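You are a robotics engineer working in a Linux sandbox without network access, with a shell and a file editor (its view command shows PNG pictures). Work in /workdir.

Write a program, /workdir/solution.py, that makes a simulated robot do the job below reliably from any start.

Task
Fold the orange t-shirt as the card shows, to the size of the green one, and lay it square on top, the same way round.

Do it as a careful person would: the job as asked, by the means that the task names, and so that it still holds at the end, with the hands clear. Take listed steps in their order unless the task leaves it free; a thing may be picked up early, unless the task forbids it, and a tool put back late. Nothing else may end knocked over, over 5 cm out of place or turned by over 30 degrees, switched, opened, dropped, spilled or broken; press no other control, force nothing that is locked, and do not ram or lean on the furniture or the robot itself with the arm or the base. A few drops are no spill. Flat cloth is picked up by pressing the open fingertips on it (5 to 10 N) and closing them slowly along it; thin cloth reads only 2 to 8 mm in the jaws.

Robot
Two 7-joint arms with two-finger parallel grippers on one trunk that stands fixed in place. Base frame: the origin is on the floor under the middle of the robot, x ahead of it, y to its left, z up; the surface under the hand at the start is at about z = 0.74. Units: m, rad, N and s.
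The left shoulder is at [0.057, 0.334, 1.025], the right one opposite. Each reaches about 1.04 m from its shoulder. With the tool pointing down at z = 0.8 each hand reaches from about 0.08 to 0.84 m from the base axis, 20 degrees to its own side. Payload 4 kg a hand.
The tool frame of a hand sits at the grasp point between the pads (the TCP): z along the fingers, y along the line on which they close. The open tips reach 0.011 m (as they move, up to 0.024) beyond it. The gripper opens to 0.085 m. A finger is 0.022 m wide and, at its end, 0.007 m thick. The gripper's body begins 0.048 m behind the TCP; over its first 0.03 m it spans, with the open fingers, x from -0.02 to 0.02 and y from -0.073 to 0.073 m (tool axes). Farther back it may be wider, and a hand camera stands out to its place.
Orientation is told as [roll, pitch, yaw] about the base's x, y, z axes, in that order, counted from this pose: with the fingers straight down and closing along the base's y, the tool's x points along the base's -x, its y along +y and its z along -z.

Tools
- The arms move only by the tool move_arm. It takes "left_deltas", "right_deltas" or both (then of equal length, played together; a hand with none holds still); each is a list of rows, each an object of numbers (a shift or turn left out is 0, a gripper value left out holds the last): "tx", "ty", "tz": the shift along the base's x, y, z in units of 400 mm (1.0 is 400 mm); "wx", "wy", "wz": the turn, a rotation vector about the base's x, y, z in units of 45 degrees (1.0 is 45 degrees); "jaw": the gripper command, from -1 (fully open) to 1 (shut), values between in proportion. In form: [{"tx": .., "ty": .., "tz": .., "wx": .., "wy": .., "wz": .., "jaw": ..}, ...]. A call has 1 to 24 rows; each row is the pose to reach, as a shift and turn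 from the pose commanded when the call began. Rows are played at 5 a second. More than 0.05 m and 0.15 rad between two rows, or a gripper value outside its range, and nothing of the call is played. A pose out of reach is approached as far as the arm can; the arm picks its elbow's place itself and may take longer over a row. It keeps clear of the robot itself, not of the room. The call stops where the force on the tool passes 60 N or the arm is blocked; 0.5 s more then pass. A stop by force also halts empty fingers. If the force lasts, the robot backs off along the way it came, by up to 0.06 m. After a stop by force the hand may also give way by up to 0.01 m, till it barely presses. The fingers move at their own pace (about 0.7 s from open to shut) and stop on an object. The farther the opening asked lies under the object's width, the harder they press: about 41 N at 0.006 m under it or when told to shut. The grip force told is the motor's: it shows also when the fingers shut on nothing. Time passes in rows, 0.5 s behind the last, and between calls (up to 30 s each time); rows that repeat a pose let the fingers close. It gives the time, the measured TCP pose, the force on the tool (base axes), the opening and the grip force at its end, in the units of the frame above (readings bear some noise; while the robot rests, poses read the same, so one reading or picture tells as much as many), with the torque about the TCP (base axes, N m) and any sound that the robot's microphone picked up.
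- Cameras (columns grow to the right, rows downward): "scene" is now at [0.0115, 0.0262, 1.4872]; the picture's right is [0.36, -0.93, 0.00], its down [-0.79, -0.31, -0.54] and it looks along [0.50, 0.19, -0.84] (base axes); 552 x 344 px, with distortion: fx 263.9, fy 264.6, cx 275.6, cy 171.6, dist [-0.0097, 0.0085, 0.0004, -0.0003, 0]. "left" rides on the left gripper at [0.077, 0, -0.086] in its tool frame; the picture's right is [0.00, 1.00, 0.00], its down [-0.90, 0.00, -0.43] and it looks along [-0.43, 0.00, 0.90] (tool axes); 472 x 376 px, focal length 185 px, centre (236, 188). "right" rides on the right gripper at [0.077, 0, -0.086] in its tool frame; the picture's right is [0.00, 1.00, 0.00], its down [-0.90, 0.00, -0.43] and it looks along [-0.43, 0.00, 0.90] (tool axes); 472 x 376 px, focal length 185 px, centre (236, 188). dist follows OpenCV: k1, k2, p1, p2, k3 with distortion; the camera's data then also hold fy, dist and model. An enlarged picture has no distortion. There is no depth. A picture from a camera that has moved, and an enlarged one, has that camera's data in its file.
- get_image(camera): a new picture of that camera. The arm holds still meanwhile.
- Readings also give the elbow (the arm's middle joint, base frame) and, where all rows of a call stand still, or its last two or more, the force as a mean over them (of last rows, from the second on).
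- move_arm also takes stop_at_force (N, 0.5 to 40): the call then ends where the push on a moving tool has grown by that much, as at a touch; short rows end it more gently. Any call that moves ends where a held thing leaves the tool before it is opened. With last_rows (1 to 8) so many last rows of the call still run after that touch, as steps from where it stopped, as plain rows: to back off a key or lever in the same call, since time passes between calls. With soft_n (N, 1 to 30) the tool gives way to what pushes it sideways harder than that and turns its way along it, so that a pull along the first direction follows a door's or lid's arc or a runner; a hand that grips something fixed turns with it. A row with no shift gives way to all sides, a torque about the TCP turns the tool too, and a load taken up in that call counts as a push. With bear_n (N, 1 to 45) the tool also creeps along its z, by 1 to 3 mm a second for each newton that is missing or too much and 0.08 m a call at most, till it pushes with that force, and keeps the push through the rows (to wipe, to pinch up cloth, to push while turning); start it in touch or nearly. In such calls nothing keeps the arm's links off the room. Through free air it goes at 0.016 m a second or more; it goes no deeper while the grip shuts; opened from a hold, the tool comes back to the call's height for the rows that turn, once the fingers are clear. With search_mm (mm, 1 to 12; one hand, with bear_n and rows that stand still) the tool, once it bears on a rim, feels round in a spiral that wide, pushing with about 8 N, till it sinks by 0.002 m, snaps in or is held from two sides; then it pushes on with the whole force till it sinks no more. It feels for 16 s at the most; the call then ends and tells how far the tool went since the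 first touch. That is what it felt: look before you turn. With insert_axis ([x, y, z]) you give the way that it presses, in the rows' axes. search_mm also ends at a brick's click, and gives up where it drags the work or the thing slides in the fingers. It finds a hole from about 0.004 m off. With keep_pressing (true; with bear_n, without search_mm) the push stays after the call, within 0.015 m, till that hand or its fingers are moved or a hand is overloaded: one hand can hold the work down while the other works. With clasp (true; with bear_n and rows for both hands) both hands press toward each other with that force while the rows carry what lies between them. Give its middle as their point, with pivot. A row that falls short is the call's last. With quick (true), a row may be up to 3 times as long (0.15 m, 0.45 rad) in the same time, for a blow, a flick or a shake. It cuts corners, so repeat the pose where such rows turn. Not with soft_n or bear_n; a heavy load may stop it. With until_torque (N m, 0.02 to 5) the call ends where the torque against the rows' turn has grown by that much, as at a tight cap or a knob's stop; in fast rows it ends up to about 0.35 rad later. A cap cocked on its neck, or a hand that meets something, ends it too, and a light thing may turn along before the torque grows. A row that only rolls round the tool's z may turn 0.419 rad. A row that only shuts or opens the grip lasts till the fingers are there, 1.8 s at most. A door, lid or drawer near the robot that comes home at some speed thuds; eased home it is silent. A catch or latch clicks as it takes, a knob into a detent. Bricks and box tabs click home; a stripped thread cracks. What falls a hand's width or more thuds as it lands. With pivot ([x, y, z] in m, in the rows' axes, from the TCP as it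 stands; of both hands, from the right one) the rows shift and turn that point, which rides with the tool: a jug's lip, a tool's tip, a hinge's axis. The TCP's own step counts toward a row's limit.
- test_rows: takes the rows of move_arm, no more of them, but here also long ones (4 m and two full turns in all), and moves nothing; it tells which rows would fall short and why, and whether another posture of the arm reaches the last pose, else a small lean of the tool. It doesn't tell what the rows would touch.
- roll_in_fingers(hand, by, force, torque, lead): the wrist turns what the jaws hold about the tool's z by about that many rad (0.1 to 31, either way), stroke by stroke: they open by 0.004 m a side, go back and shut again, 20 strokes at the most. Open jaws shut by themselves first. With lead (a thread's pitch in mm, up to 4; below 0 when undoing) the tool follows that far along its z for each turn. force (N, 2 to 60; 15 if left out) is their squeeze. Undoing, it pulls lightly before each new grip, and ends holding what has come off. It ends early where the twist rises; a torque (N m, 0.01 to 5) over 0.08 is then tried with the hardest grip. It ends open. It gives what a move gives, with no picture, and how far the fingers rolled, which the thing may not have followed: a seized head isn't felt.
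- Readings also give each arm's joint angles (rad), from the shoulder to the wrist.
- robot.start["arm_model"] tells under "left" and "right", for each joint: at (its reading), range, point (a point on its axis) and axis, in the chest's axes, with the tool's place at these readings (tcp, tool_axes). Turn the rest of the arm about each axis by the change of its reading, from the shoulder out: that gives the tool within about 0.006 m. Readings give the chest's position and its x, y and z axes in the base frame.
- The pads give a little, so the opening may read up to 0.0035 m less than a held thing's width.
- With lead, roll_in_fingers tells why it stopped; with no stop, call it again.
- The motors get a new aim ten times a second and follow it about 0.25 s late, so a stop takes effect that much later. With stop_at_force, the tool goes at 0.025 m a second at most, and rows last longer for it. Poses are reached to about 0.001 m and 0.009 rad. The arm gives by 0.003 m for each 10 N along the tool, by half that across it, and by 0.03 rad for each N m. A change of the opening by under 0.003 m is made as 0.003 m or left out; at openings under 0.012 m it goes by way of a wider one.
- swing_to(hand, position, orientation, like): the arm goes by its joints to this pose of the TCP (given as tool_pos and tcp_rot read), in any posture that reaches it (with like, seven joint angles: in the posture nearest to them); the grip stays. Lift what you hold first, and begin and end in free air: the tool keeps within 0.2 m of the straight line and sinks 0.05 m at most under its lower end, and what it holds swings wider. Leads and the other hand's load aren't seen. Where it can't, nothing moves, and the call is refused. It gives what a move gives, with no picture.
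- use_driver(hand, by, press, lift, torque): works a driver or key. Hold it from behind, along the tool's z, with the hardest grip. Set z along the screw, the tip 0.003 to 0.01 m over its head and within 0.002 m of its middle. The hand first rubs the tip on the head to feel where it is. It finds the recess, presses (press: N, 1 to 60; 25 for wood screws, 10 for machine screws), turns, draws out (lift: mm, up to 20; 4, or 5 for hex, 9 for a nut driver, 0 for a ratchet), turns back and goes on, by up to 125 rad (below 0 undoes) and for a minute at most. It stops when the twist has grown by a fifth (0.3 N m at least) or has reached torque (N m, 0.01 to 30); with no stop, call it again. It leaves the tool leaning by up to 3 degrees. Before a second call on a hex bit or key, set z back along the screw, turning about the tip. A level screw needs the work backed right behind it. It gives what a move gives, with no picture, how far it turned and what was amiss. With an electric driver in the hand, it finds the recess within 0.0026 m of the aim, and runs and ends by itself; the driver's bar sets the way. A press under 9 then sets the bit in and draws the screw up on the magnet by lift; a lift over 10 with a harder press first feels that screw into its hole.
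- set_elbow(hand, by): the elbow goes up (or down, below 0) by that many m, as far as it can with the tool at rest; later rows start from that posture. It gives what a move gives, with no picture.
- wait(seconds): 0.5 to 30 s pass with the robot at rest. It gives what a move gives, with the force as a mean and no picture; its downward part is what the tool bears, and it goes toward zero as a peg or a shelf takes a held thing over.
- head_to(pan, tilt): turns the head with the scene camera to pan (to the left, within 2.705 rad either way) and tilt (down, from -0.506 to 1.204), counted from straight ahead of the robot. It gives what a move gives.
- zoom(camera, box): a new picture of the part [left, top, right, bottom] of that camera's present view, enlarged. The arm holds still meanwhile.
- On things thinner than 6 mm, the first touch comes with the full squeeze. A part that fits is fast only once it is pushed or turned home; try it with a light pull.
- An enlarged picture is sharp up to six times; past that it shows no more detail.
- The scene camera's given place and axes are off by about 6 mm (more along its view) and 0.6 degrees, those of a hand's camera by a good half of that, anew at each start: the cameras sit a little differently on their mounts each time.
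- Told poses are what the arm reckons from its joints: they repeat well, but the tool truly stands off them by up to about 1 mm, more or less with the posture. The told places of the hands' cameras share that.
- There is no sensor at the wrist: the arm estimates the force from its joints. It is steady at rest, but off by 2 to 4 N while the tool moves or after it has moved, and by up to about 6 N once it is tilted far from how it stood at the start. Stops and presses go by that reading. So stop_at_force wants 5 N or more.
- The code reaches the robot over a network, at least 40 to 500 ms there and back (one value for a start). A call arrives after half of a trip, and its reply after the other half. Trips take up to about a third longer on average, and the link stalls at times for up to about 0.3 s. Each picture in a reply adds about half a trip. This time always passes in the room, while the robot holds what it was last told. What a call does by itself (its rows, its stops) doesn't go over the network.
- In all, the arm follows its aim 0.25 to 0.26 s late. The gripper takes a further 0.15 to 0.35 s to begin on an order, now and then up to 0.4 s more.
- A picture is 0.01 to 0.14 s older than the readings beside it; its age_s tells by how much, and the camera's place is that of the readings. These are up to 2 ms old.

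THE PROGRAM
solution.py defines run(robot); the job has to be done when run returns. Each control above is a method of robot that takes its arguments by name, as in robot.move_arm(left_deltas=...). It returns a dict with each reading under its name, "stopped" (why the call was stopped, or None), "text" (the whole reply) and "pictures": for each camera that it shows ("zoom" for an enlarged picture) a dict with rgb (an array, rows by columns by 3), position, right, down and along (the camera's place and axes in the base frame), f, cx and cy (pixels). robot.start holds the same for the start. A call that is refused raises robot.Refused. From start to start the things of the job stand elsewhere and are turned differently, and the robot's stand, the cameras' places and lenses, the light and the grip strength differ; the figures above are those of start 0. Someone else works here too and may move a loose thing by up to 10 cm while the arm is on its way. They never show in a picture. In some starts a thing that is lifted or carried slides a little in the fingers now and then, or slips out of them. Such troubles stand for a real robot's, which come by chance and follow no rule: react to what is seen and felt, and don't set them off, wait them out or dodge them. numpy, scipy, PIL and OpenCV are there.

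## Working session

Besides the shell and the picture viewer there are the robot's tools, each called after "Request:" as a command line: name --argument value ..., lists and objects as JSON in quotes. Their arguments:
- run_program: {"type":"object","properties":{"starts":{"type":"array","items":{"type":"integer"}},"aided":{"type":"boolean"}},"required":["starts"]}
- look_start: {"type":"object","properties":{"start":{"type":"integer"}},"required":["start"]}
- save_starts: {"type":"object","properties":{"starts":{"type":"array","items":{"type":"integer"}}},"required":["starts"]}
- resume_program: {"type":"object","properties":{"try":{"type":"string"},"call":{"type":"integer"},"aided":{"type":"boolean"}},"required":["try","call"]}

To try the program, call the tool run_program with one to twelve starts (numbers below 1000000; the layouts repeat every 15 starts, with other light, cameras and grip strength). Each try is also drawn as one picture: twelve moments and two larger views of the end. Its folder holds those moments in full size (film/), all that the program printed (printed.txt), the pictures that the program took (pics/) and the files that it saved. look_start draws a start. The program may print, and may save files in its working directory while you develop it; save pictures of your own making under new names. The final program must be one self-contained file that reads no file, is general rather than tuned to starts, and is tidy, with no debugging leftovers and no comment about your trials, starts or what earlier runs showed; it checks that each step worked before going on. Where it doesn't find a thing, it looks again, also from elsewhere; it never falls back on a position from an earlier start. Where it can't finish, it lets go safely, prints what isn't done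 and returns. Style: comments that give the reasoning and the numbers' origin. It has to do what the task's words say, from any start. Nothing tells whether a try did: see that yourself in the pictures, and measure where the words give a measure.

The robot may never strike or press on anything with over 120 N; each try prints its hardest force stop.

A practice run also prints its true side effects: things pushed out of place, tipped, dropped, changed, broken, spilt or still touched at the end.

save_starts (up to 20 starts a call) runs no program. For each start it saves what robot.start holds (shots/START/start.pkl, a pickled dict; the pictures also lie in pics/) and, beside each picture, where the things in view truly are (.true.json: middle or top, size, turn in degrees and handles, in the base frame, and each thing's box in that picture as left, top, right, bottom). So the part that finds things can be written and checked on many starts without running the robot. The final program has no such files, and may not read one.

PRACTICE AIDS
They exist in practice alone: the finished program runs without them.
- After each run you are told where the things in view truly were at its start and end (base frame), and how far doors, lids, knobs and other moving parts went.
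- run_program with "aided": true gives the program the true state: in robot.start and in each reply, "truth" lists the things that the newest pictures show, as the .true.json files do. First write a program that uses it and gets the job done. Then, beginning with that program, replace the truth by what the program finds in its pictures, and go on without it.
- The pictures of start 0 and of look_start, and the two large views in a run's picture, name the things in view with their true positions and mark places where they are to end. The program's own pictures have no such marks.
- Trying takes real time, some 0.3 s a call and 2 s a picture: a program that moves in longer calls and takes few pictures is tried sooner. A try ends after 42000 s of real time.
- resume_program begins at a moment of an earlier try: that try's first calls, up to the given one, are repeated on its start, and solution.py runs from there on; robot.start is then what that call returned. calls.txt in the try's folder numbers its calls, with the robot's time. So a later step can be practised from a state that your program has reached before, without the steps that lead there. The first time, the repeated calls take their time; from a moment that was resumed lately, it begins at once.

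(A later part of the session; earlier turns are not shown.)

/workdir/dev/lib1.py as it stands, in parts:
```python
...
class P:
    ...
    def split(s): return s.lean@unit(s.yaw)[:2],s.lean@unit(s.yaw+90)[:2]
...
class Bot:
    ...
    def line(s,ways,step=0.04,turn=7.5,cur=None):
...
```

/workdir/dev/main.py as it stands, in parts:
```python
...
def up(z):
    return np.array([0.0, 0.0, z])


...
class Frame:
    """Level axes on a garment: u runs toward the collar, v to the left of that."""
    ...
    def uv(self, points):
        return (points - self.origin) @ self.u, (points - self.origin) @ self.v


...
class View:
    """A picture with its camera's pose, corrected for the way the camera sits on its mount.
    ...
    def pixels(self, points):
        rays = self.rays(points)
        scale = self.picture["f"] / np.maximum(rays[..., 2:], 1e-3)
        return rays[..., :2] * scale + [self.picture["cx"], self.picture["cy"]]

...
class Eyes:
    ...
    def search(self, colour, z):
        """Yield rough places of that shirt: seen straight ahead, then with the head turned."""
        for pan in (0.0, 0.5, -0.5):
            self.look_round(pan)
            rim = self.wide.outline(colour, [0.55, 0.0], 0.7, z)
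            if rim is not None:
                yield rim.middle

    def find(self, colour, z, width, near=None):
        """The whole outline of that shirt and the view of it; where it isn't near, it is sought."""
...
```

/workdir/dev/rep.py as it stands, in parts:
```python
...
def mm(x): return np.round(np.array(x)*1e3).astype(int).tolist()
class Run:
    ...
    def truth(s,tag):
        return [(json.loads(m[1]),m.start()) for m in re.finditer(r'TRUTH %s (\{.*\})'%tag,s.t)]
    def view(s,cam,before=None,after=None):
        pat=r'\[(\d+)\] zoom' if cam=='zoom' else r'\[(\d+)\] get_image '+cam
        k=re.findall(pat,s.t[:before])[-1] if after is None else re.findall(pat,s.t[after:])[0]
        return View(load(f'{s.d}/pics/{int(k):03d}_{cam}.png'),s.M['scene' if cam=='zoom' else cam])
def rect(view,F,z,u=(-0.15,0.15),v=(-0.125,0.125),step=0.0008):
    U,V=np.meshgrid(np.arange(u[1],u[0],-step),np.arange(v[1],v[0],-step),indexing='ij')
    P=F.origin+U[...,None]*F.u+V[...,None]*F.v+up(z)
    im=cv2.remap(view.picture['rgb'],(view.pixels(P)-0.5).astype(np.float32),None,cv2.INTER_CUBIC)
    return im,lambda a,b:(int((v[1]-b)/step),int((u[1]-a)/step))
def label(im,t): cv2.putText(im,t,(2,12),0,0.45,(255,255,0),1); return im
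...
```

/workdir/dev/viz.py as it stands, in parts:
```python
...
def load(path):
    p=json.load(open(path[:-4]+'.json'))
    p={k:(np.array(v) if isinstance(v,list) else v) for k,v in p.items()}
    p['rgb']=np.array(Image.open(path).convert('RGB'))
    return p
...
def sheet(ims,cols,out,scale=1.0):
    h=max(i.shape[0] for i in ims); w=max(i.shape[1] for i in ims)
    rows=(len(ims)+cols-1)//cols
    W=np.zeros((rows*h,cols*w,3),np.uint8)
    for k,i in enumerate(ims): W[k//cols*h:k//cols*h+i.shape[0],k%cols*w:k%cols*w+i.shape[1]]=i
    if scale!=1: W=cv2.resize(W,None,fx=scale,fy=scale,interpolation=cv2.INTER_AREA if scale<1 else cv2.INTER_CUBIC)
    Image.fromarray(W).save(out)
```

View /tmp/a.png

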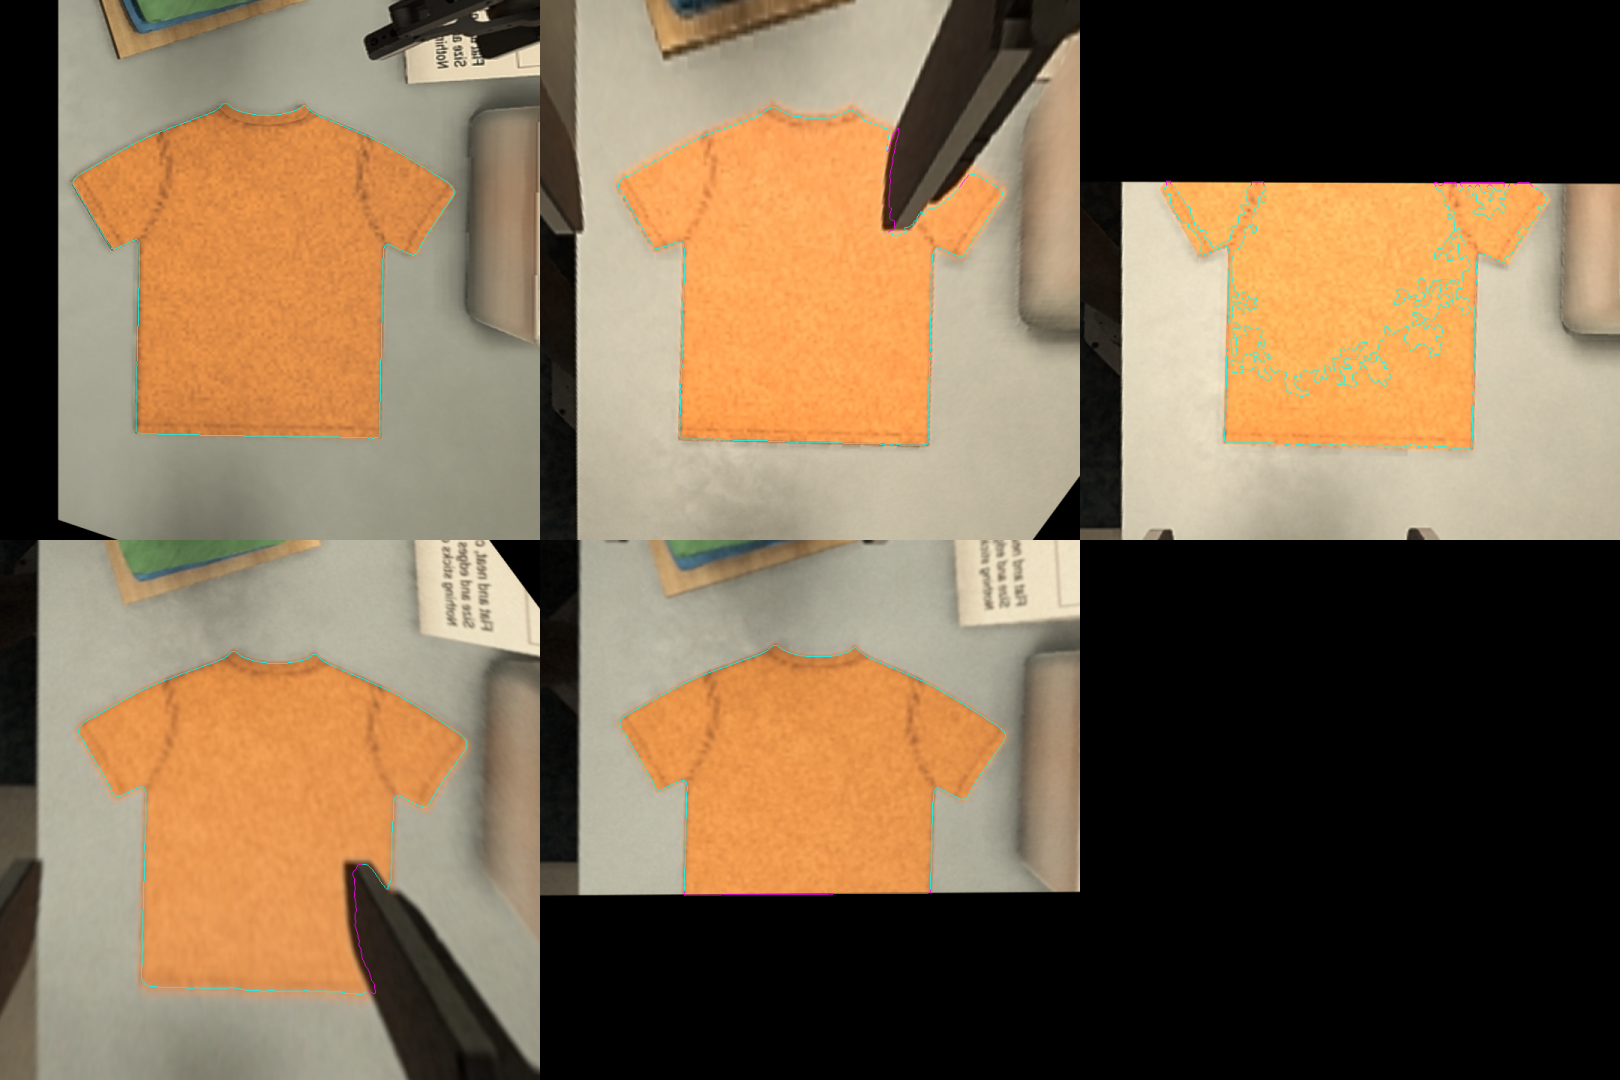

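```bash
cd /workdir/runs/009_start0; ls pics/*.png | xargs -n1 basename | tr '\n' ' '; echo; grep -E "get_image|zoom" log.txt | tr '\n' ' '
```

```text
000_left.png 000_right.png 000_scene.png 002_scene.png 007_left.png 008_right.png 013_left.png 014_right.png 015_zoom.png 016_scene.png 017_zoom.png 018_scene.png 019_zoom.png 021_right.png 022_zoom.png 025_zoom.png 028_right.png 029_left.png 038_zoom.png 041_zoom.png 043_right.png 044_left.png 051_zoom.png 053_right.png 054_left.png 064_zoom.png 066_zoom.png 067_zoom.png 069_right.png 070_left.png 080_zoom.png 081_zoom.png 083_left.png 084_right.png 093_zoom.png 096_zoom.png 097_zoom.png 099_left.png 100_right.png 107_zoom.png 114_right.png 115_zoom.png 119_right.png 128_right.png 132_right.png 
[2] get_image scene [5] get_image left [6] get_image right [9] get_image left [10] get_image right [11] zoom scene [12] get_image scene [13] zoom scene [14] get_image scene [15] zoom scene [17] get_image right [18] zoom scene [20] zoom scene [22] get_image right [23] get_image left [30] zoom scene [32] zoom scene [34] get_image right [35] get_image left [40] zoom scene [42] get_image right [43] get_image left [50] zoom scene [52] zoom scene [53] zoom scene [55] get_image right [56] get_image left [63] zoom scene [64] zoom scene [66] get_image left [67] get_image right [74] zoom scene [76] zoom scene [77] zoom scene [79] get_image left [80] get_image right [85] zoom scene [91] get_image right [92] zoom scene [95] get_image right [103] get_image right [106] get_image right 
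```

```bash
cd /workdir/dev; python - <<'E'
t=open('rep.py').read()
t=t.replace("""        k=re.findall(pat,s.t[:before])[-1] if after is None else re.findall(pat,s.t[after:])[0]
        return View(load(f'{s.d}/pics/{int(k):03d}_{cam}.png'),""","""        k=len(re.findall(pat,s.t[:before]))-1 if after is None else len(re.findall(pat,s.t[:after]))
        fs=[f for f in sorted(glob.glob(f'{s.d}/pics/*_{cam}.png')) if '/000_' not in f]
        return View(load(fs[k]),""")
open('rep.py','w').write(t)
E
python rep.py 009 0,1,2,3,4,5 post; python rep.py 009 0,1,2,3,4,5,6,7,9,10,11,14
```

```text
0 top 0.826 neck [109, -2] hem [[78, 45], [69, -57]] | u [-120, 119] v [-105, 100] LW [241, 188] ang -0.7 {'post': 'pat'}
1 top 0.83 neck [98, 5] hem [[82, 55], [79, -42]] | u [-119, 113] v [-96, 104] LW [229, 192] ang 0.8 {'post': 'pat', 'pat_w': 0.04, 'pat_u': (0.02, 0.2)}
3 top 0.824 neck [106, 6] hem [[99, 49], [80, -26]] | u [-107, 115] v [-96, 105] LW [219, 193] ang 1.7 {'post': 'drag', 'du': 0.012, 'dv': 0}
4 top 0.826 neck [100, 5] hem [[77, 63], [67, -54]] | u [-120, 118] v [-94, 108] LW [237, 195] ang -0.6 {'post': 'drag', 'du': 0, 'dv': 0.012}
5 top 0.824 neck [92, -6] hem [[81, 34], [53, -65]] | u [-122, 108] v [-99, 102] LW [228, 192] ang -1.6 {'post': 'drag', 'du': -0.012, 'dv': 0, 'drag_n': 5}
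0 top 0.827 neck [108, -1] hem [[77, 45], [68, -58]] | u [-116, 118] v [-105, 100] LW [232, 188] ang -0.8 {'post': 'pat'}
1 top 0.83 neck [97, 6] hem [[82, 55], [78, -42]] | u [-119, 112] v [-94, 107] LW [227, 192] ang 0.8 {'post': 'pat', 'pat_w': 0.04, 'pat_u': (0.02, 0.2)}
2 top 0.826 neck [99, 21] hem [[79, 68], [81, -38]] | u [-124, 116] v [-93, 115] LW [233, 193] ang 4.6 {'post': 'pat', 'pat_n': 15}
3 top 0.828 neck [102, 8] hem [[95, 52], [74, -24]] | u [-114, 111] v [-96, 107] LW [224, 191] ang 3.5 {'post': 'drag', 'du': 0.012, 'dv': 0}
4 top 0.826 neck [103, -2] hem [[77, 58], [67, -55]] | u [-121, 120] v [-93, 103] LW [240, 190] ang -0.4 {'post': 'drag', 'du': 0, 'dv': 0.012}
5 top 0.826 neck [96, -5] hem [[82, 33], [55, -62]] | u [-120, 110] v [-97, 100] LW [229, 191] ang -0.3 {'post': 'drag', 'du': -0.012, 'dv': 0, 'drag_n': 5}
6 top 0.829 neck [100, -12] hem [[91, 52], [63, -62]] | u [-118, 114] v [-104, 96] LW [230, 192] ang -0.5 {'LAY_HEIGHT': 0.02}
7 top 0.824 neck [96, -1] hem [[81, 45], [59, -57]] | u [-123, 109] v [-102, 105] LW [231, 198] ang 2.1 {'LAY_LEAN': 20}
9 top 0.829 neck [105, 1] hem [[85, 42], [83, -56]] | u [-116, 114] v [-99, 99] LW [228, 193] ang -1.2 {'LAY_LEAN': -20}
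10 top 0.822 neck [95, 13] hem [[80, 57], [83, -39]] | u [-124, 113] v [-92, 115] LW [233, 189] ang 3.7 {'LAY_WIPE': 0.035, 'LAY_RISE': 0.004}
11 top 0.833 neck [100, -2] hem [[76, 47], [60, -54]] | u [-121, 114] v [-97, 101] LW [234, 190] ang -2.4 {'LAY_WIPE': 0.0, 'LAY_RISE': 0.02}
14 top 0.83 neck [99, 39] hem [[83, 92], [68, -38]] | u [-117, 114] v [-94, 120] LW [227, 186] ang 7.5 {'LAY_BOW': 0.0}
```

View /tmp/a.png

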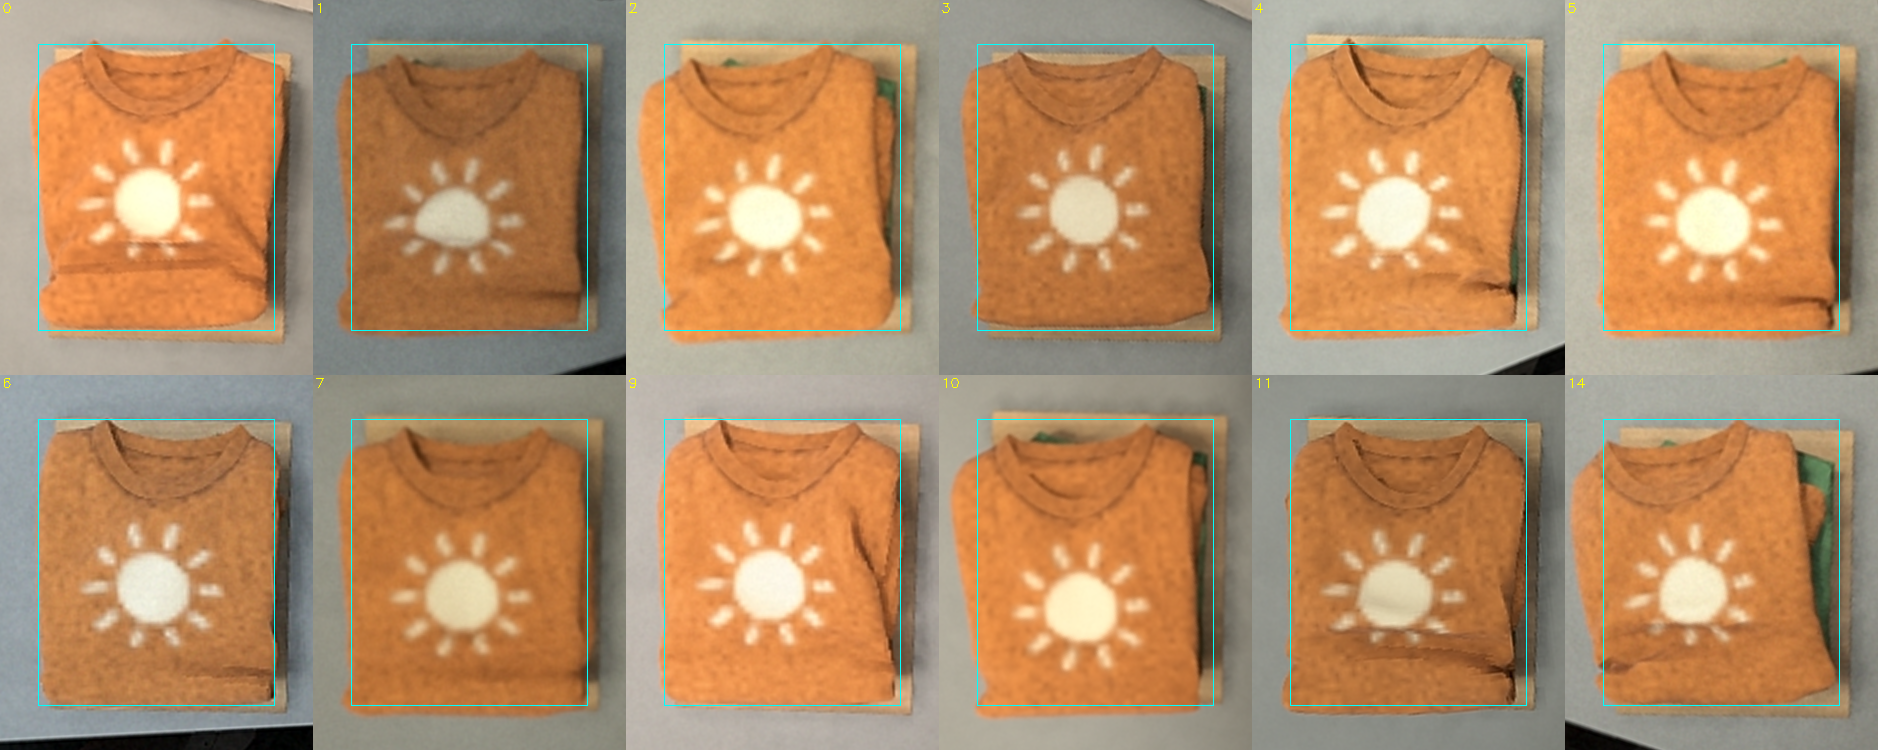

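View /tmp/b.png

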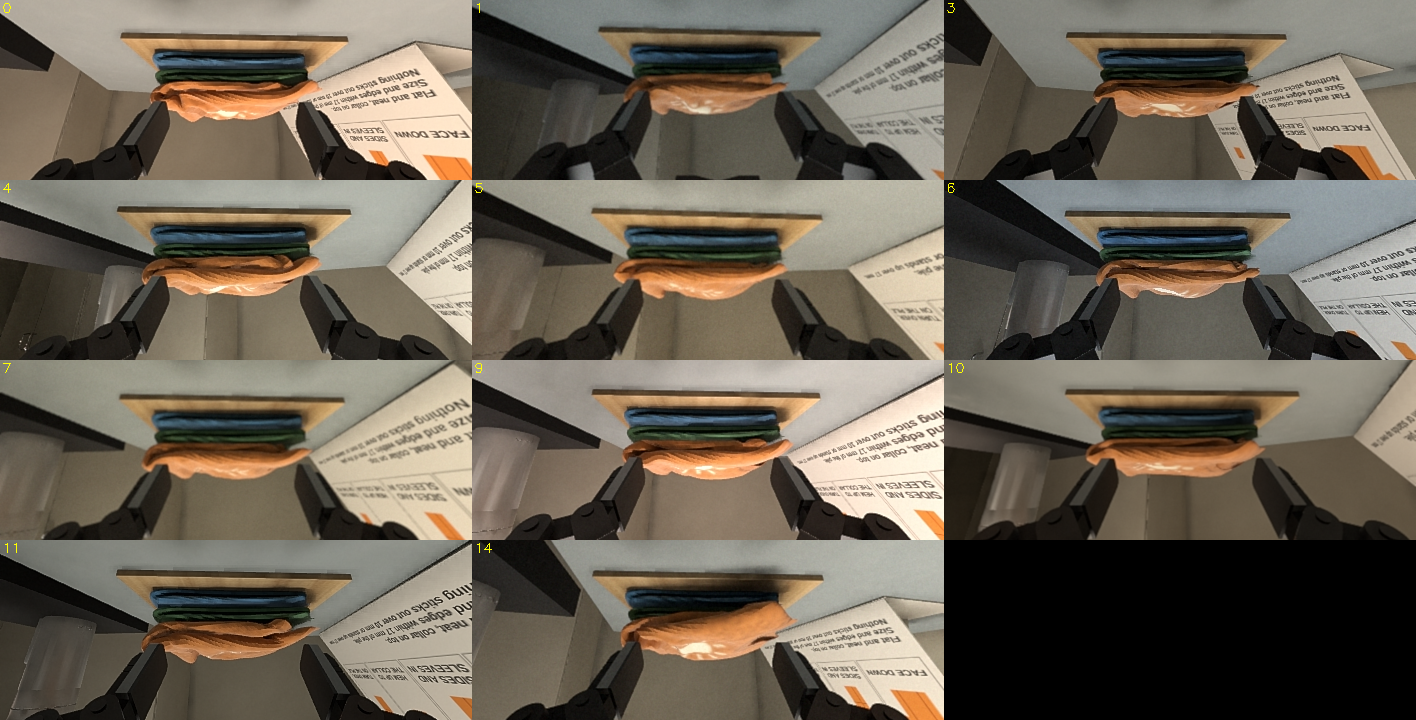

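```bash
cd /workdir/dev; cat > stg.py <<'E'
from rep import *
# stg.py pre starts k...: rectified scene views at the k-th look
pre=sys.argv[1]; ims=[]
for k in map(int,sys.argv[3:]):
    for n in sys.argv[2].split(','):
        R=Run(pre,n); L=R.truth('look')
        T,pos=L[k]; o=T['o']; v=R.view('zoom',pos); m=re.search(r'(frame|packet) \[(-?\d+), (-?\d+)\] (\S+) (.*)',R.t[pos:])
        F=Frame([int(m[2])/1e3,int(m[3])/1e3],float(m[4])); f=lambda P:mm(np.array(F.uv(np.array(P))).T)
        short=o['lies_open']<0.35 and np.linalg.norm(np.mean(o['own_corners'][:2],0)-o['neck'])<0.2
        im,px=rect(v,F,0.75,u=(-0.02,0.27 if short else 0.47),v=(-0.13,0.13) if m[1]=='packet' else (-0.2,0.2),step=float(os.environ.get('ST',0.001)))
        for s in (1,-1): cv2.line(im,px(0,.09*s),px(.45,.09*s),(0,255,255),1)
        ims.append(label(im,f'{n} {k}')); print(n,k,m[0],'neck',f(o['neck']),'hem',f(o['own_corners'][:2]),'slv',f(o['own_corners'][2:]),o['top_z'])
sheet(ims,int(os.environ.get('C',6)),'/tmp/a.png')
E
grep -c "TRUTH look" ../runs/009_*/log.txt | tr '\n' ' '; echo; python stg.py 009 0,5,9,2,10,14 -5 -3 -1
```

```text
../runs/009_start0/log.txt:9 ../runs/009_start1/log.txt:9 ../runs/009_start10/log.txt:9 ../runs/009_start11/log.txt:9 ../runs/009_start14/log.txt:9 ../runs/009_start2/log.txt:9 ../runs/009_start3/log.txt:9 ../runs/009_start4/log.txt:9 ../runs/009_start5/log.txt:9 ../runs/009_start6/log.txt:9 ../runs/009_start7/log.txt:9 ../runs/009_start9/log.txt:9 
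0 -5 frame [464, -118] 88.8 445 neck [431, -1] hem [[2, -18], [4, 27]] slv [[343, -34], [342, 44]] 0.768
5 -5 frame [469, -119] 89.9 444 neck [433, 1] hem [[5, -23], [6, 27]] slv [[341, -35], [345, 43]] 0.767
9 -5 frame [467, -120] 89.3 445 neck [433, 0] hem [[4, -21], [6, 35]] slv [[341, -32], [351, 23]] 0.774
2 -5 frame [413, 439] -90.2 446 neck [433, 3] hem [[5, -26], [7, 28]] slv [[347, -35], [337, 36]] 0.767
10 -5 frame [466, 341] -89.0 446 neck [433, -1] hem [[5, -26], [6, 25]] slv [[347, -41], [344, 36]] 0.768
14 -5 frame [459, 335] -89.4 443 neck [429, 2] hem [[2, -28], [2, 32]] slv [[349, -1], [335, 44]] 0.782
0 -3 packet [704, 77] 179.2 [449, 178, 9] neck [434, -1] hem [[4, -20], [7, 26]] slv [[345, -36], [344, 42]] 0.768
5 -3 packet [702, 76] 179.3 [448, 181, 9] neck [433, -1] hem [[5, -23], [7, 28]] slv [[340, -37], [345, 41]] 0.766
9 -3 packet [702, 77] 179.4 [449, 180, 8] neck [434, -1] hem [[4, -25], [6, 32]] slv [[343, -36], [351, 20]] 0.774
2 -3 packet [734, 92] 180.6 [447, 179, 11] neck [430, 0] hem [[2, -25], [4, 28]] slv [[344, -38], [335, 34]] 0.765
10 -3 packet [702, 85] 180.6 [446, 179, 11] neck [430, 1] hem [[2, -25], [4, 27]] slv [[344, -39], [340, 39]] 0.768
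14 -3 packet [702, 93] 182.4 [444, 185, 12] neck [428, -7] hem [[0, -35], [0, 25]] slv [[346, -8], [333, 37]] 0.782
0 -1 packet [490, 83] 179.7 [232, 182, 2] neck [214, -2] hem [[208, -20], [212, 33]] slv [[125, -36], [125, 46]] 0.779
5 -1 packet [486, 77] 179.0 [229, 182, 3] neck [212, 0] hem [[214, -24], [211, 31]] slv [[122, -38], [126, 44]] 0.779
9 -1 packet [485, 81] 179.2 [228, 181, 2] neck [210, -4] hem [[219, -27], [215, 41]] slv [[121, -37], [131, 20]] 0.775
2 -1 packet [518, 90] 180.9 [228, 181, 2] neck [210, -1] hem [[219, -28], [209, 22]] slv [[123, -44], [117, 34]] 0.777
10 -1 packet [484, 81] 180.8 [225, 180, 2] neck [207, 0] hem [[224, -35], [217, 24]] slv [[122, -45], [120, 38]] 0.776
14 -1 packet [487, 83] 182.7 [224, 188, 1] neck [206, -6] hem [[222, -39], [214, 34]] slv [[127, -6], [112, 39]] 0.78
```

View /tmp/a.png

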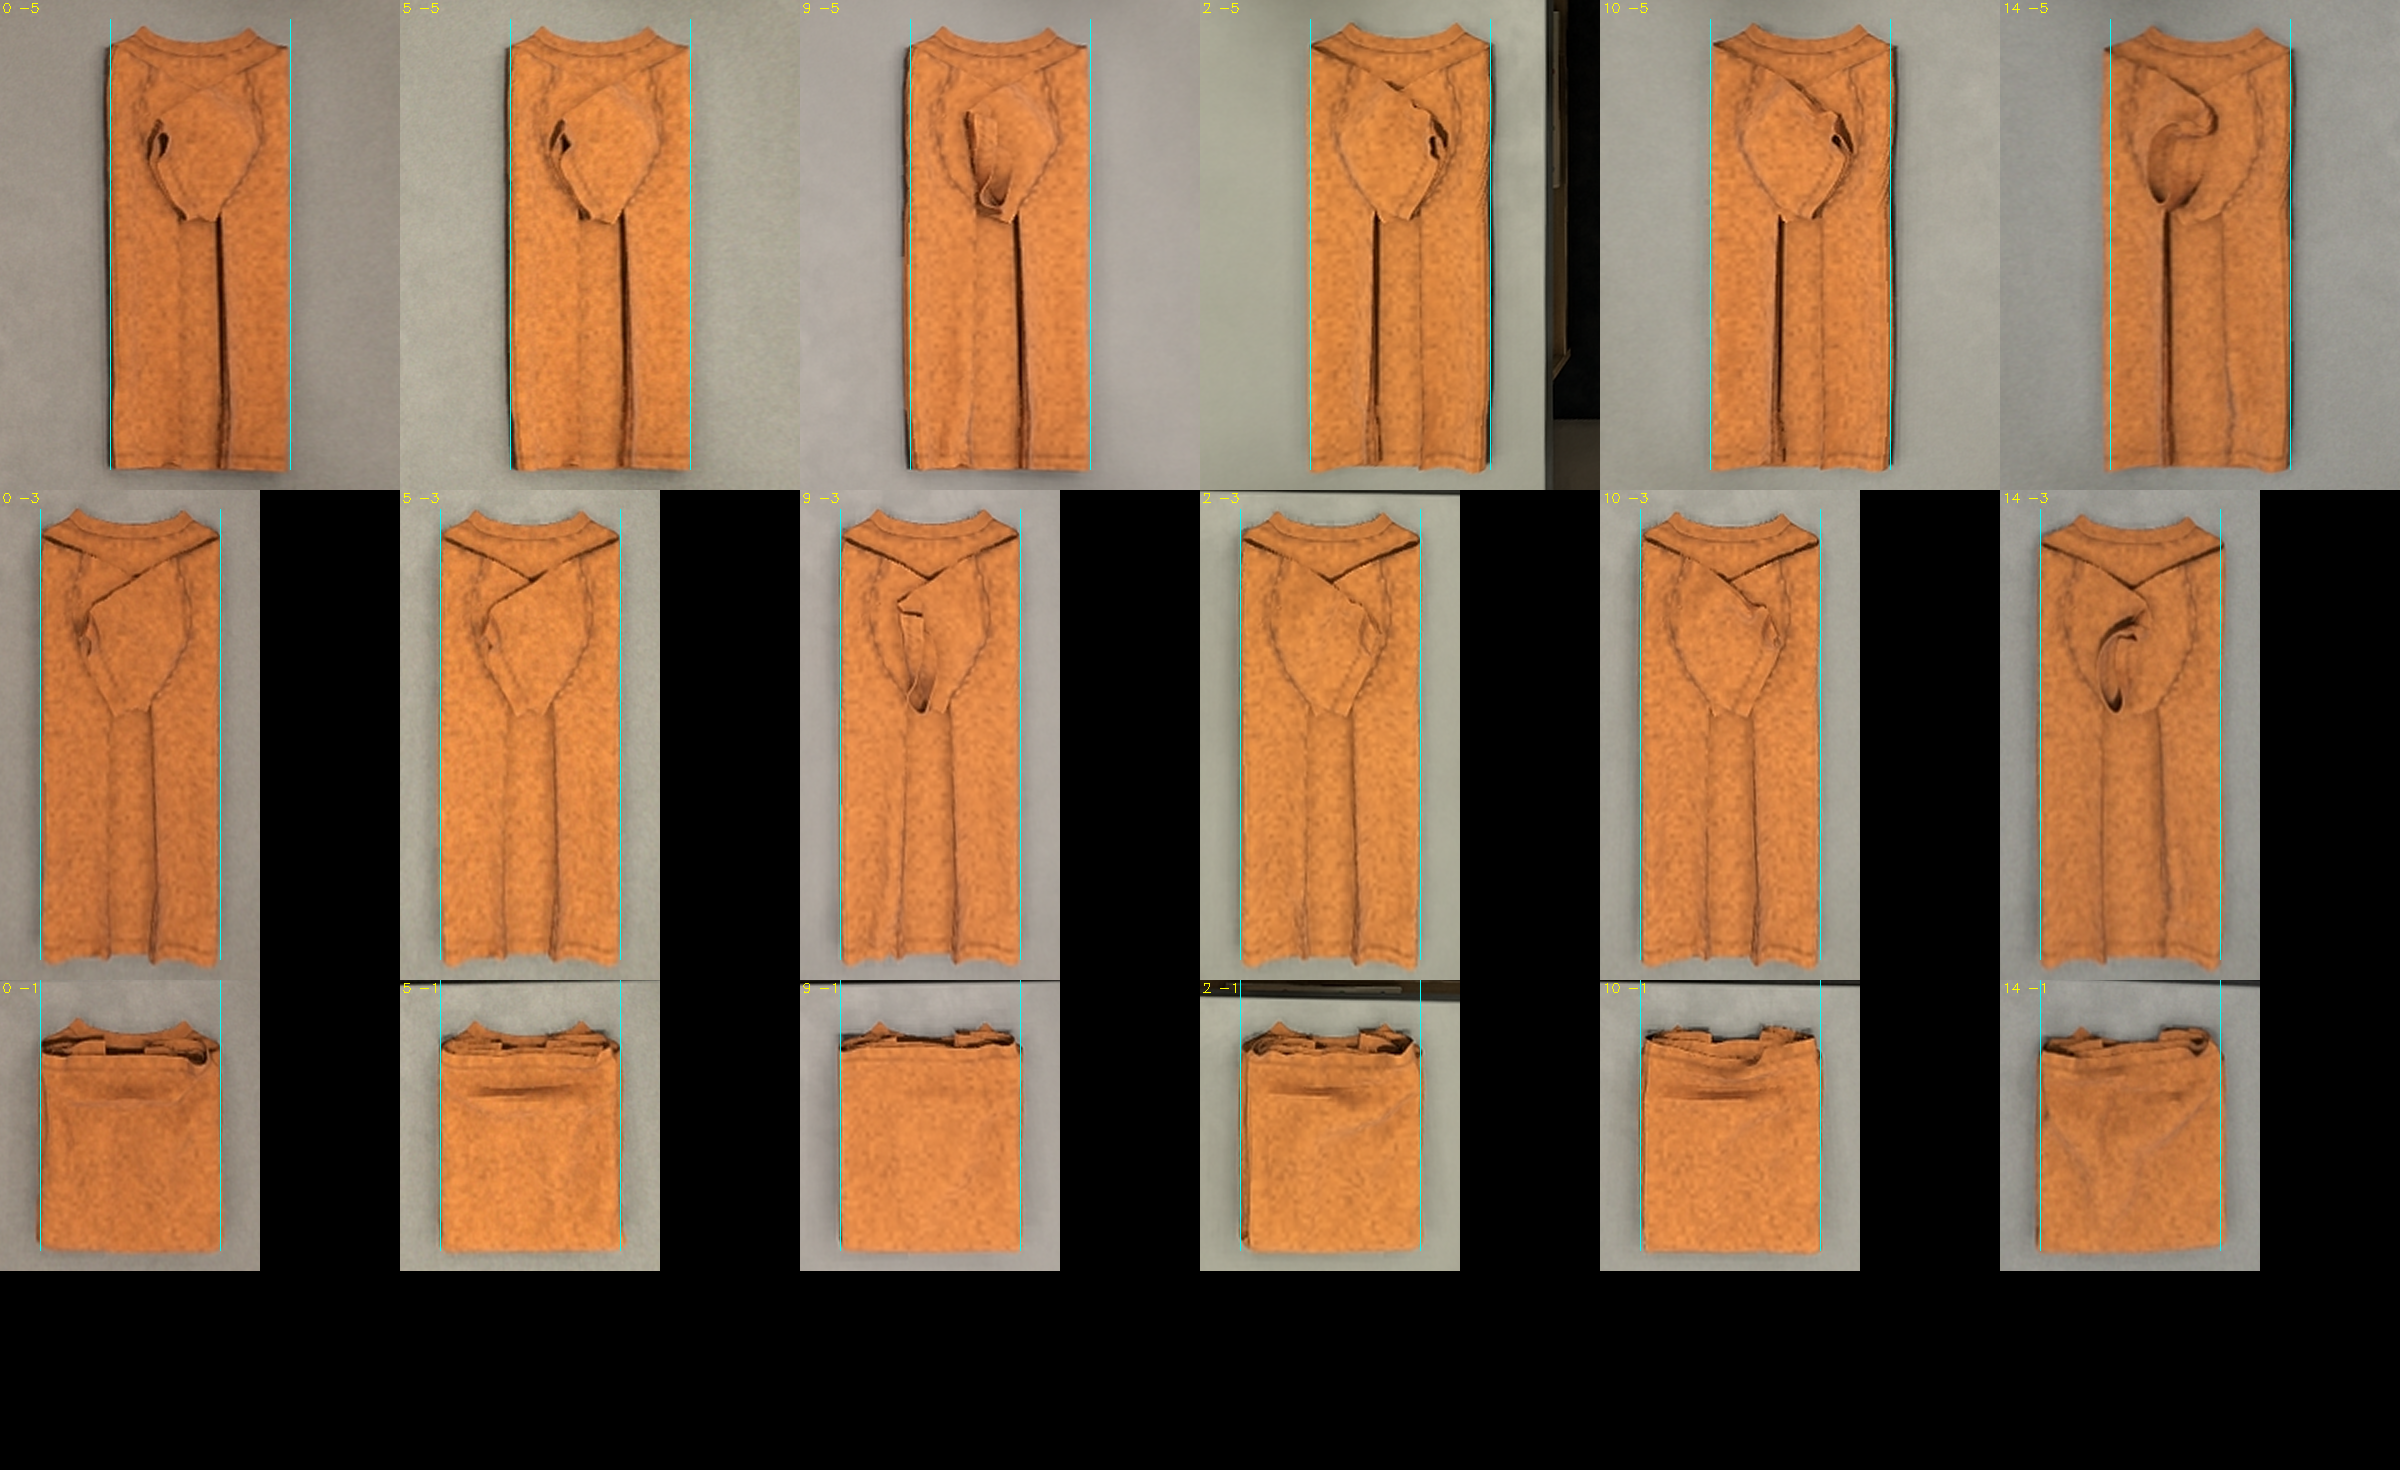

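```bash
cd /workdir/dev; for s in 0 5 9 7 2 10 14 3; do echo "== $s"; grep -E "mo 7 " ../runs/009_start$s/log.txt | sed 's/ e[0-9.]* q7 [-0-9.]*//g; s/^\[[0-9]*\] [0-9.]* [0-9]*s//' ; grep -B1 -A2 "DONE hang" ../runs/009_start$s/log.txt | grep mo | sed 's/ e[0-9.]* q7 [-0-9.]*//g; s/^\[[0-9]*\] [0-9.]* [0-9]*s//'; done; grep -h "share" ../runs/009_start{0,2,14}/log.txt | awk '{printf "%s/%s ",$2,$4}'; echo; sed -n '/DONE carry_hem/,$p' ../runs/009_start2/log.txt | grep "^\[" | cut -c1-130 | head -32
```

```text
== 0
 mo 7 l [298, 203, 742] w2.8 F9 r [409, -107, 742] w3.5 F6
 mo 7 l [686, 216, 742] w3.2 F7 r [603, -97, 742] w4.6 F7
 mo 7 l [682, 140, 747] w3.2 F6 r [681, 16, 747] w3.8 F7
 mo 7 l [449, 148, 749] w6.6 F8 r [450, 18, 749] w8.4 F7
 mo  l [331, 153, 1049] w6.3 F-0 r [328, 14, 1049] w8.0 F1
 mo  l [613, -218, 1040] w5.9 F-1 r [656, -347, 1039] w7.7 F0
== 5
 mo 7 l [307, 219, 743] w4.0 F7 r [389, -97, 742] w4.3 F8
 mo 7 l [687, 221, 743] w4.3 F6 r [610, -95, 742] w3.6 F7
 mo 7 l [681, 138, 746] w4.0 F7 r [678, 14, 747] w4.9 F7
 mo 7 l [448, 144, 750] w7.6 F7 r [445, 12, 750] w9.2 F6
 mo  l [326, 148, 1049] w7.2 F-2 r [324, 11, 1049] w8.8 F-0
 mo  l [576, -333, 1040] w7.2 F-2 r [552, -466, 1039] w7.9 F-0
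== 9
 mo 7 l [298, 200, 742] w3.1 F7 r [408, -108, 742] w3.1 F7
 mo 7 l [687, 217, 743] w2.9 F6 r [608, -96, 742] w4.3 F7
 mo 7 l [680, 139, 748] w3.1 F7 r [677, 14, 747] w3.6 F7
 mo 7 l [448, 148, 750] w7.7 F8 r [445, 17, 749] w8.4 F8
 mo  l [325, 153, 1048] w6.7 F-2 r [324, 14, 1048] w7.9 F1
 mo  l [615, -235, 1037] w6.7 F-2 r [608, -371, 1038] w7.7 F2
== 7
 mo 7 l [306, 221, 743] w2.8 F8 r [389, -95, 743] w5.2 F6
 mo 7 l [687, 223, 743] w4.0 F7 r [611, -93, 743] w4.0 F6
 mo 7 l [681, 141, 748] w5.2 F6 r [679, 15, 747] w4.4 F7
 mo 7 l [449, 149, 751] w8.4 F7 r [448, 17, 750] w10.4 F7
 mo  l [330, 155, 1051] w7.6 F0 r [325, 16, 1049] w10.0 F1
 mo  l [634, -245, 1040] w7.2 F1 r [622, -381, 1040] w9.2 F-1
== 2
 mo 7 l [434, 413, 742] w3.6 F9 r [360, 91, 743] w2.4 F6
 mo 7 l [555, 414, 743] w2.8 F7 r [633, 100, 743] w2.4 F6
 mo 7 l [711, 155, 747] w4.4 F6 r [714, 30, 747] w6.0 F7
 mo 7 l [477, 156, 750] w7.6 F7 r [477, 24, 749] w6.4 F7
 mo  l [355, 159, 1047] w7.6 F-1 r [359, 18, 1045] w6.4 F-1
 mo  l [650, -195, 1037] w7.2 F-1 r [615, -327, 1037] w6.4 F0
== 10
 mo 7 l [408, 329, 742] w3.7 F9 r [297, 19, 742] w3.7 F6
 mo 7 l [610, 315, 742] w2.8 F7 r [691, 2, 743] w2.8 F8
 mo 7 l [678, 147, 747] w3.1 F7 r [682, 23, 746] w4.7 F6
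 mo 7 l [444, 147, 749] w7.7 F6 r [447, 16, 749] w7.7 F6
 mo  l [322, 149, 1048] w7.1 F1 r [324, 9, 1047] w7.1 F-2
 mo  l [482, -113, 1043] w7.1 F-1 r [451, -245, 1043] w7.1 F-3
 mo  l [637, -374, 1038] w7.1 F0 r [576, -496, 1039] w7.1 F-4
== 14
 mo 7 l [405, 323, 742] w2.5 F6 r [300, 16, 743] w2.5 F8
 mo 7 l [606, 311, 742] w4.5 F6 r [684, -2, 743] w1.5 F7
 mo 7 l [678, 153, 746] w6.0 F7 r [683, 31, 747] w4.7 F6
 mo 7 l [445, 148, 749] w7.5 F7 r [451, 16, 750] w8.0 F8
 mo  l [323, 146, 1047] w7.3 F-1 r [329, 8, 1045] w7.5 F-2
 mo  l [529, -186, 1037] w6.7 F-1 r [573, -314, 1037] w7.3 F-1
== 3
 mo 7 l [409, 329, 742] w3.1 F7 r [299, 23, 742] w2.4 F7
 mo 7 l [610, 317, 742] w4.8 F7 r [689, 6, 743] w2.0 F6
 mo 7 l [676, 146, 747] w4.1 F5 r [678, 22, 747] w3.7 F6
 mo 7 l [443, 145, 749] w7.5 F5 r [444, 13, 751] w7.5 F7
 mo  l [322, 147, 1044] w7.5 F-2 r [322, 10, 1045] w7.1 F0
 mo  l [574, -173, 1035] w7.1 F-0 r [639, -294, 1034] w6.8 F-0
1.00/690 1.00/291 1.00/337 0.99/301 0.95/332 1.00/318 1.00/347 1.00/587 0.95/471 1.00/506 1.00/587 0.96/323 0.98/302 1.00/586 0.98/329 0.99/304 1.00/494 1.00/709 1.00/317 1.00/339 0.99/306 0.94/321 1.00/317 1.00/349 1.00/558 0.95/479 1.00/502 1.00/550 0.97/323 1.00/321 1.00/550 1.00/307 1.00/312 1.00/550 1.00/689 1.00/312 1.00/284 0.98/293 0.98/313 1.00/318 1.00/336 1.00/583 0.95/461 1.00/490 1.00/588 0.94/327 0.96/315 1.00/593 0.94/318 0.96/305 1.00/580 
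[72] 132.4 2703s mo  l [309, 152, 873] w30.0 F-0 e1.43 q7 1.3 r [310, 21, 871] w30.4 F1 e1.43 q7 1.3
[73] 134.4 2710s mo  l [489, 350, 1030] w30.0 F-1 e1.41 q7 1.6 r [489, -170, 1030] w30.4 F-0 e1.42 q7 1.7
[74] zoom scene
[75] 135.5 2715s mo  l [490, 349, 1030] w30.0 F-1 e1.41 q7 1.6 r [491, -170, 1030] w30.4 F-0 e1.42 q7 1.7
[76] zoom scene
[77] zoom scene
[78] 138.7 2727s mo  l [492, 159, 820] w40.0 F0 e1.32 q7 1.3 r [495, 21, 820] w40.4 F1 e1.31 q7 1.6
[79] get_image left
[80] get_image right
[81] 140.9 2786s mo  l [492, 159, 750] w40.0 F0 e1.29 q7 1.3 r [494, 22, 750] w40.4 F1 e1.28 q7 1.7
[82] 143.9 3023s mo 7 l [477, 156, 750] w7.6 F7 e1.29 q7 1.3 r [477, 24, 749] w6.4 F7 e1.28 q7 1.7
[83] 148.1 3433s mo  l [355, 159, 1047] w7.6 F-1 e1.45 q7 1.5 r [359, 18, 1045] w6.4 F-1 e1.44 q7 1.1
[84] 152.7 3791s mo  l [650, -195, 1037] w7.2 F-1 e1.29 q7 1.1 r [615, -327, 1037] w6.4 F0 e1.42 q7 2.1
[85] zoom scene
[86] 157.8 4097s mo  l [429, -135, 809] w7.2 F3 e1.29 q7 0.8 r [393, -267, 809] w6.0 F2 e1.40 q7 2.4
[87] 160.8 4198s mo  l [404, -127, 850] w30.4 F0 e1.32 q7 0.8 r [369, -260, 852] w30.0 F0 e1.42 q7 2.2
[88] 161.8 4201s mo  l [405, -128, 944] w30.4 F-0 e1.35 q7 0.8 r [368, -261, 943] w30.0 F-1 e1.44 q7 1.8
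[89] 164.4 4208s mo  l [490, 260, 1029] w30.4 F-1 e1.41 q7 1.4 r [368, -261, 943] w30.0 F1 e1.44 q7 1.8
[90] 165.8 4212s mo  l [490, 260, 1029] w30.4 F-1 e1.41 q7 1.4 r [485, -341, 980] w85.2 F1 e1.40 q7 2.3
[91] get_image right
[92] 167.4 4217s mo  l [491, 260, 1030] w30.4 F-1 e1.41 q7 1.4 r [487, -341, 980] w30.0 F0 e1.40 q7 2.3
[93] 168.3 4220s mo  l [489, 260, 1060] w30.4 F-1 e1.41 q7 1.4 r [485, -341, 1010] w30.0 F1 e1.41 q7 2.3
[94] 170.1 4225s mo  l [490, 260, 1140] w30.4 F-1 e1.41 q7 1.3 r [487, -341, 1090] w30.0 F-0 e1.41 q7 2.1
[95] zoom scene
[96] 172.7 4232s mo  l [451, 499, 1051] w30.4 F-1 e1.42 q7 1.7 r [487, -341, 1090] w30.0 F0 e1.41 q7 2.1
[97] 175.9 4241s mo  l [451, 499, 1051] w30.4 F-1 e1.42 q7 1.7 r [526, -83, 943] w85.2 F-1 e1.21 q7 0.9 !! ['right hand out of rea
[98] 176.7 4243s mo  l [451, 499, 1051] w30.4 F-1 e1.42 q7 1.7 r [525, -80, 937] w85.2 F-0 e1.20 q7 0.9 !! ['right hand out of rea
[99] 177.5 4246s mo  l [451, 499, 1051] w30.4 F-1 e1.42 q7 1.7 r [525, -79, 934] w85.2 F-0 e1.20 q7 0.9 !! ['right hand out of rea
[100] 178.2 4248s mo  l [451, 499, 1051] w30.4 F-1 e1.42 q7 1.7 r [525, -77, 928] w85.2 F-0 e1.19 q7 0.9 !! ['right hand out of re
[101] 179.2 4251s mo  l [451, 499, 1051] w30.4 F-1 e1.42 q7 1.7 r [527, -74, 925] w85.2 F-0 e1.19 q7 0.9 !! ['right hand out of re
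```

View /workdir/runs/009_start2/film.png

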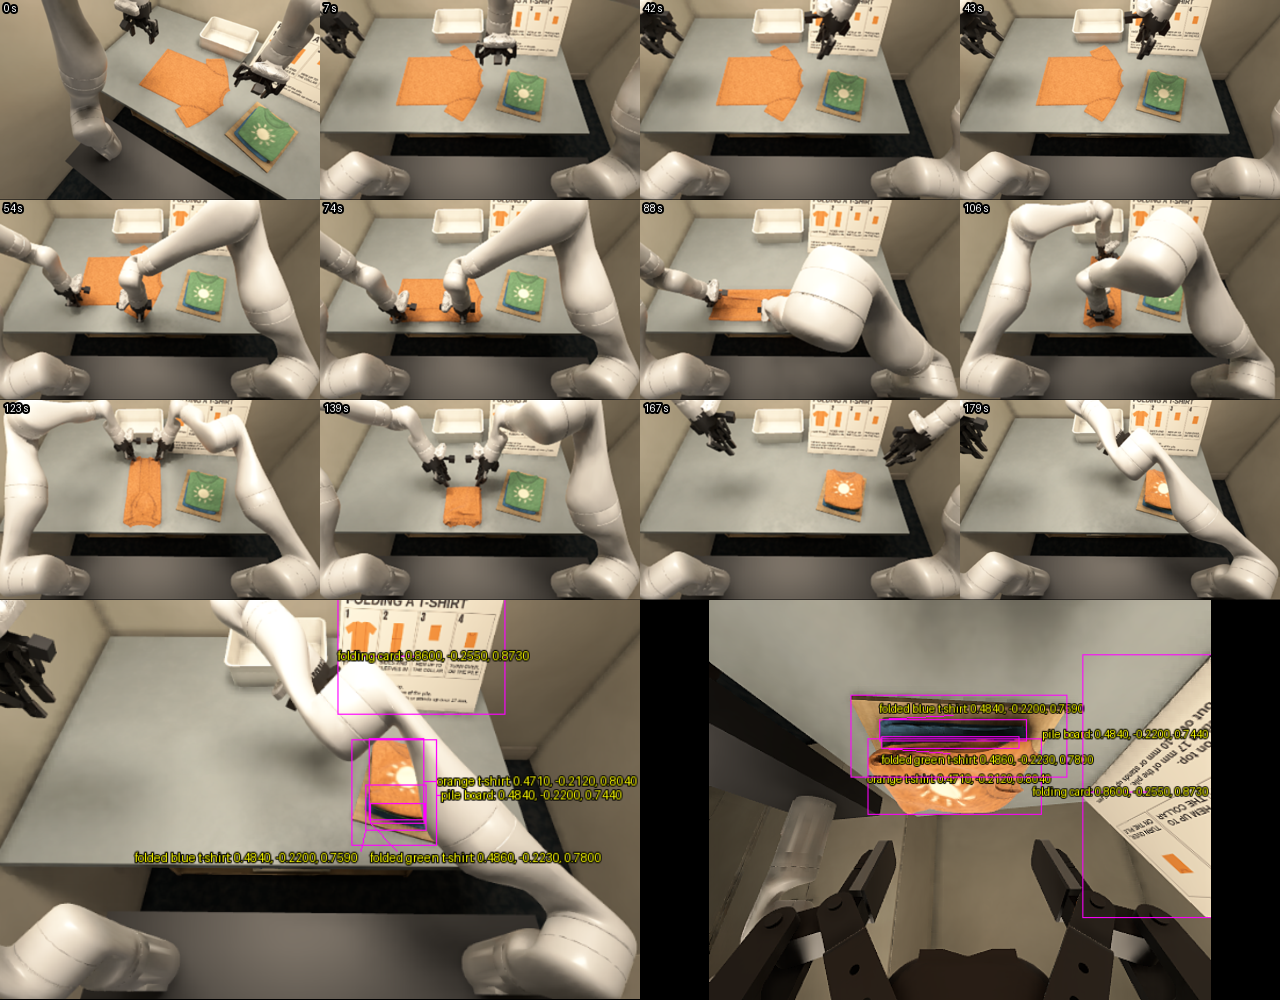

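```bash
cd /workdir/dev; cat > side.py <<'E'
from rep import *
# profile: side picture drawn on the upright plane through the pile's middle
pre=sys.argv[1]; ims=[]; tag=sys.argv[3] if len(sys.argv)>3 else 'end'
for n in sys.argv[2].split(','):
    R=Run(pre,n)
    for T,pos in R.truth(tag):
        g=T['g']; F=Frame(g['centre'],g['yaw']+90)
        try: v=R.view('right',after=pos)
        except IndexError: continue
        st=0.0005; U,Z=np.meshgrid(np.arange(-.15,.15,st),np.arange(.85,.755,-st)); P=F.origin+U[...,None]*F.u+Z[...,None]*up(1)+F.v*float(os.environ.get('V',0))
        im=cv2.remap(v.picture['rgb'],(v.pixels(P)-0.5).astype(np.float32),None,cv2.INTER_CUBIC)
        im=np.uint8(np.clip(im*(130/im.mean()),0,255))
        for z in (.791,.812,.829): im[int((.85-z)/st),::4]=(0,255,255)
        ims.append(label(im,f"{n} top {T['o']['top_z']} cam z {v.place[2]:.3f} {R.var}"))
sheet(ims,3,'/tmp/b.png')
E
python side.py 009 0,1,3,4,5,6,7,9,10,11,14; python - <<'E'
from rep import *
ims=[]
for n in (0,5,9,7,2,10,14,3):
    R=Run('009',n); pos=R.t.find('DONE hang'); ims.append(label(R.view('zoom',after=pos).picture['rgb'].copy(),str(n)))
sheet(ims,4,'/tmp/a.png',0.8)
E
```

```text
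(no output)
```

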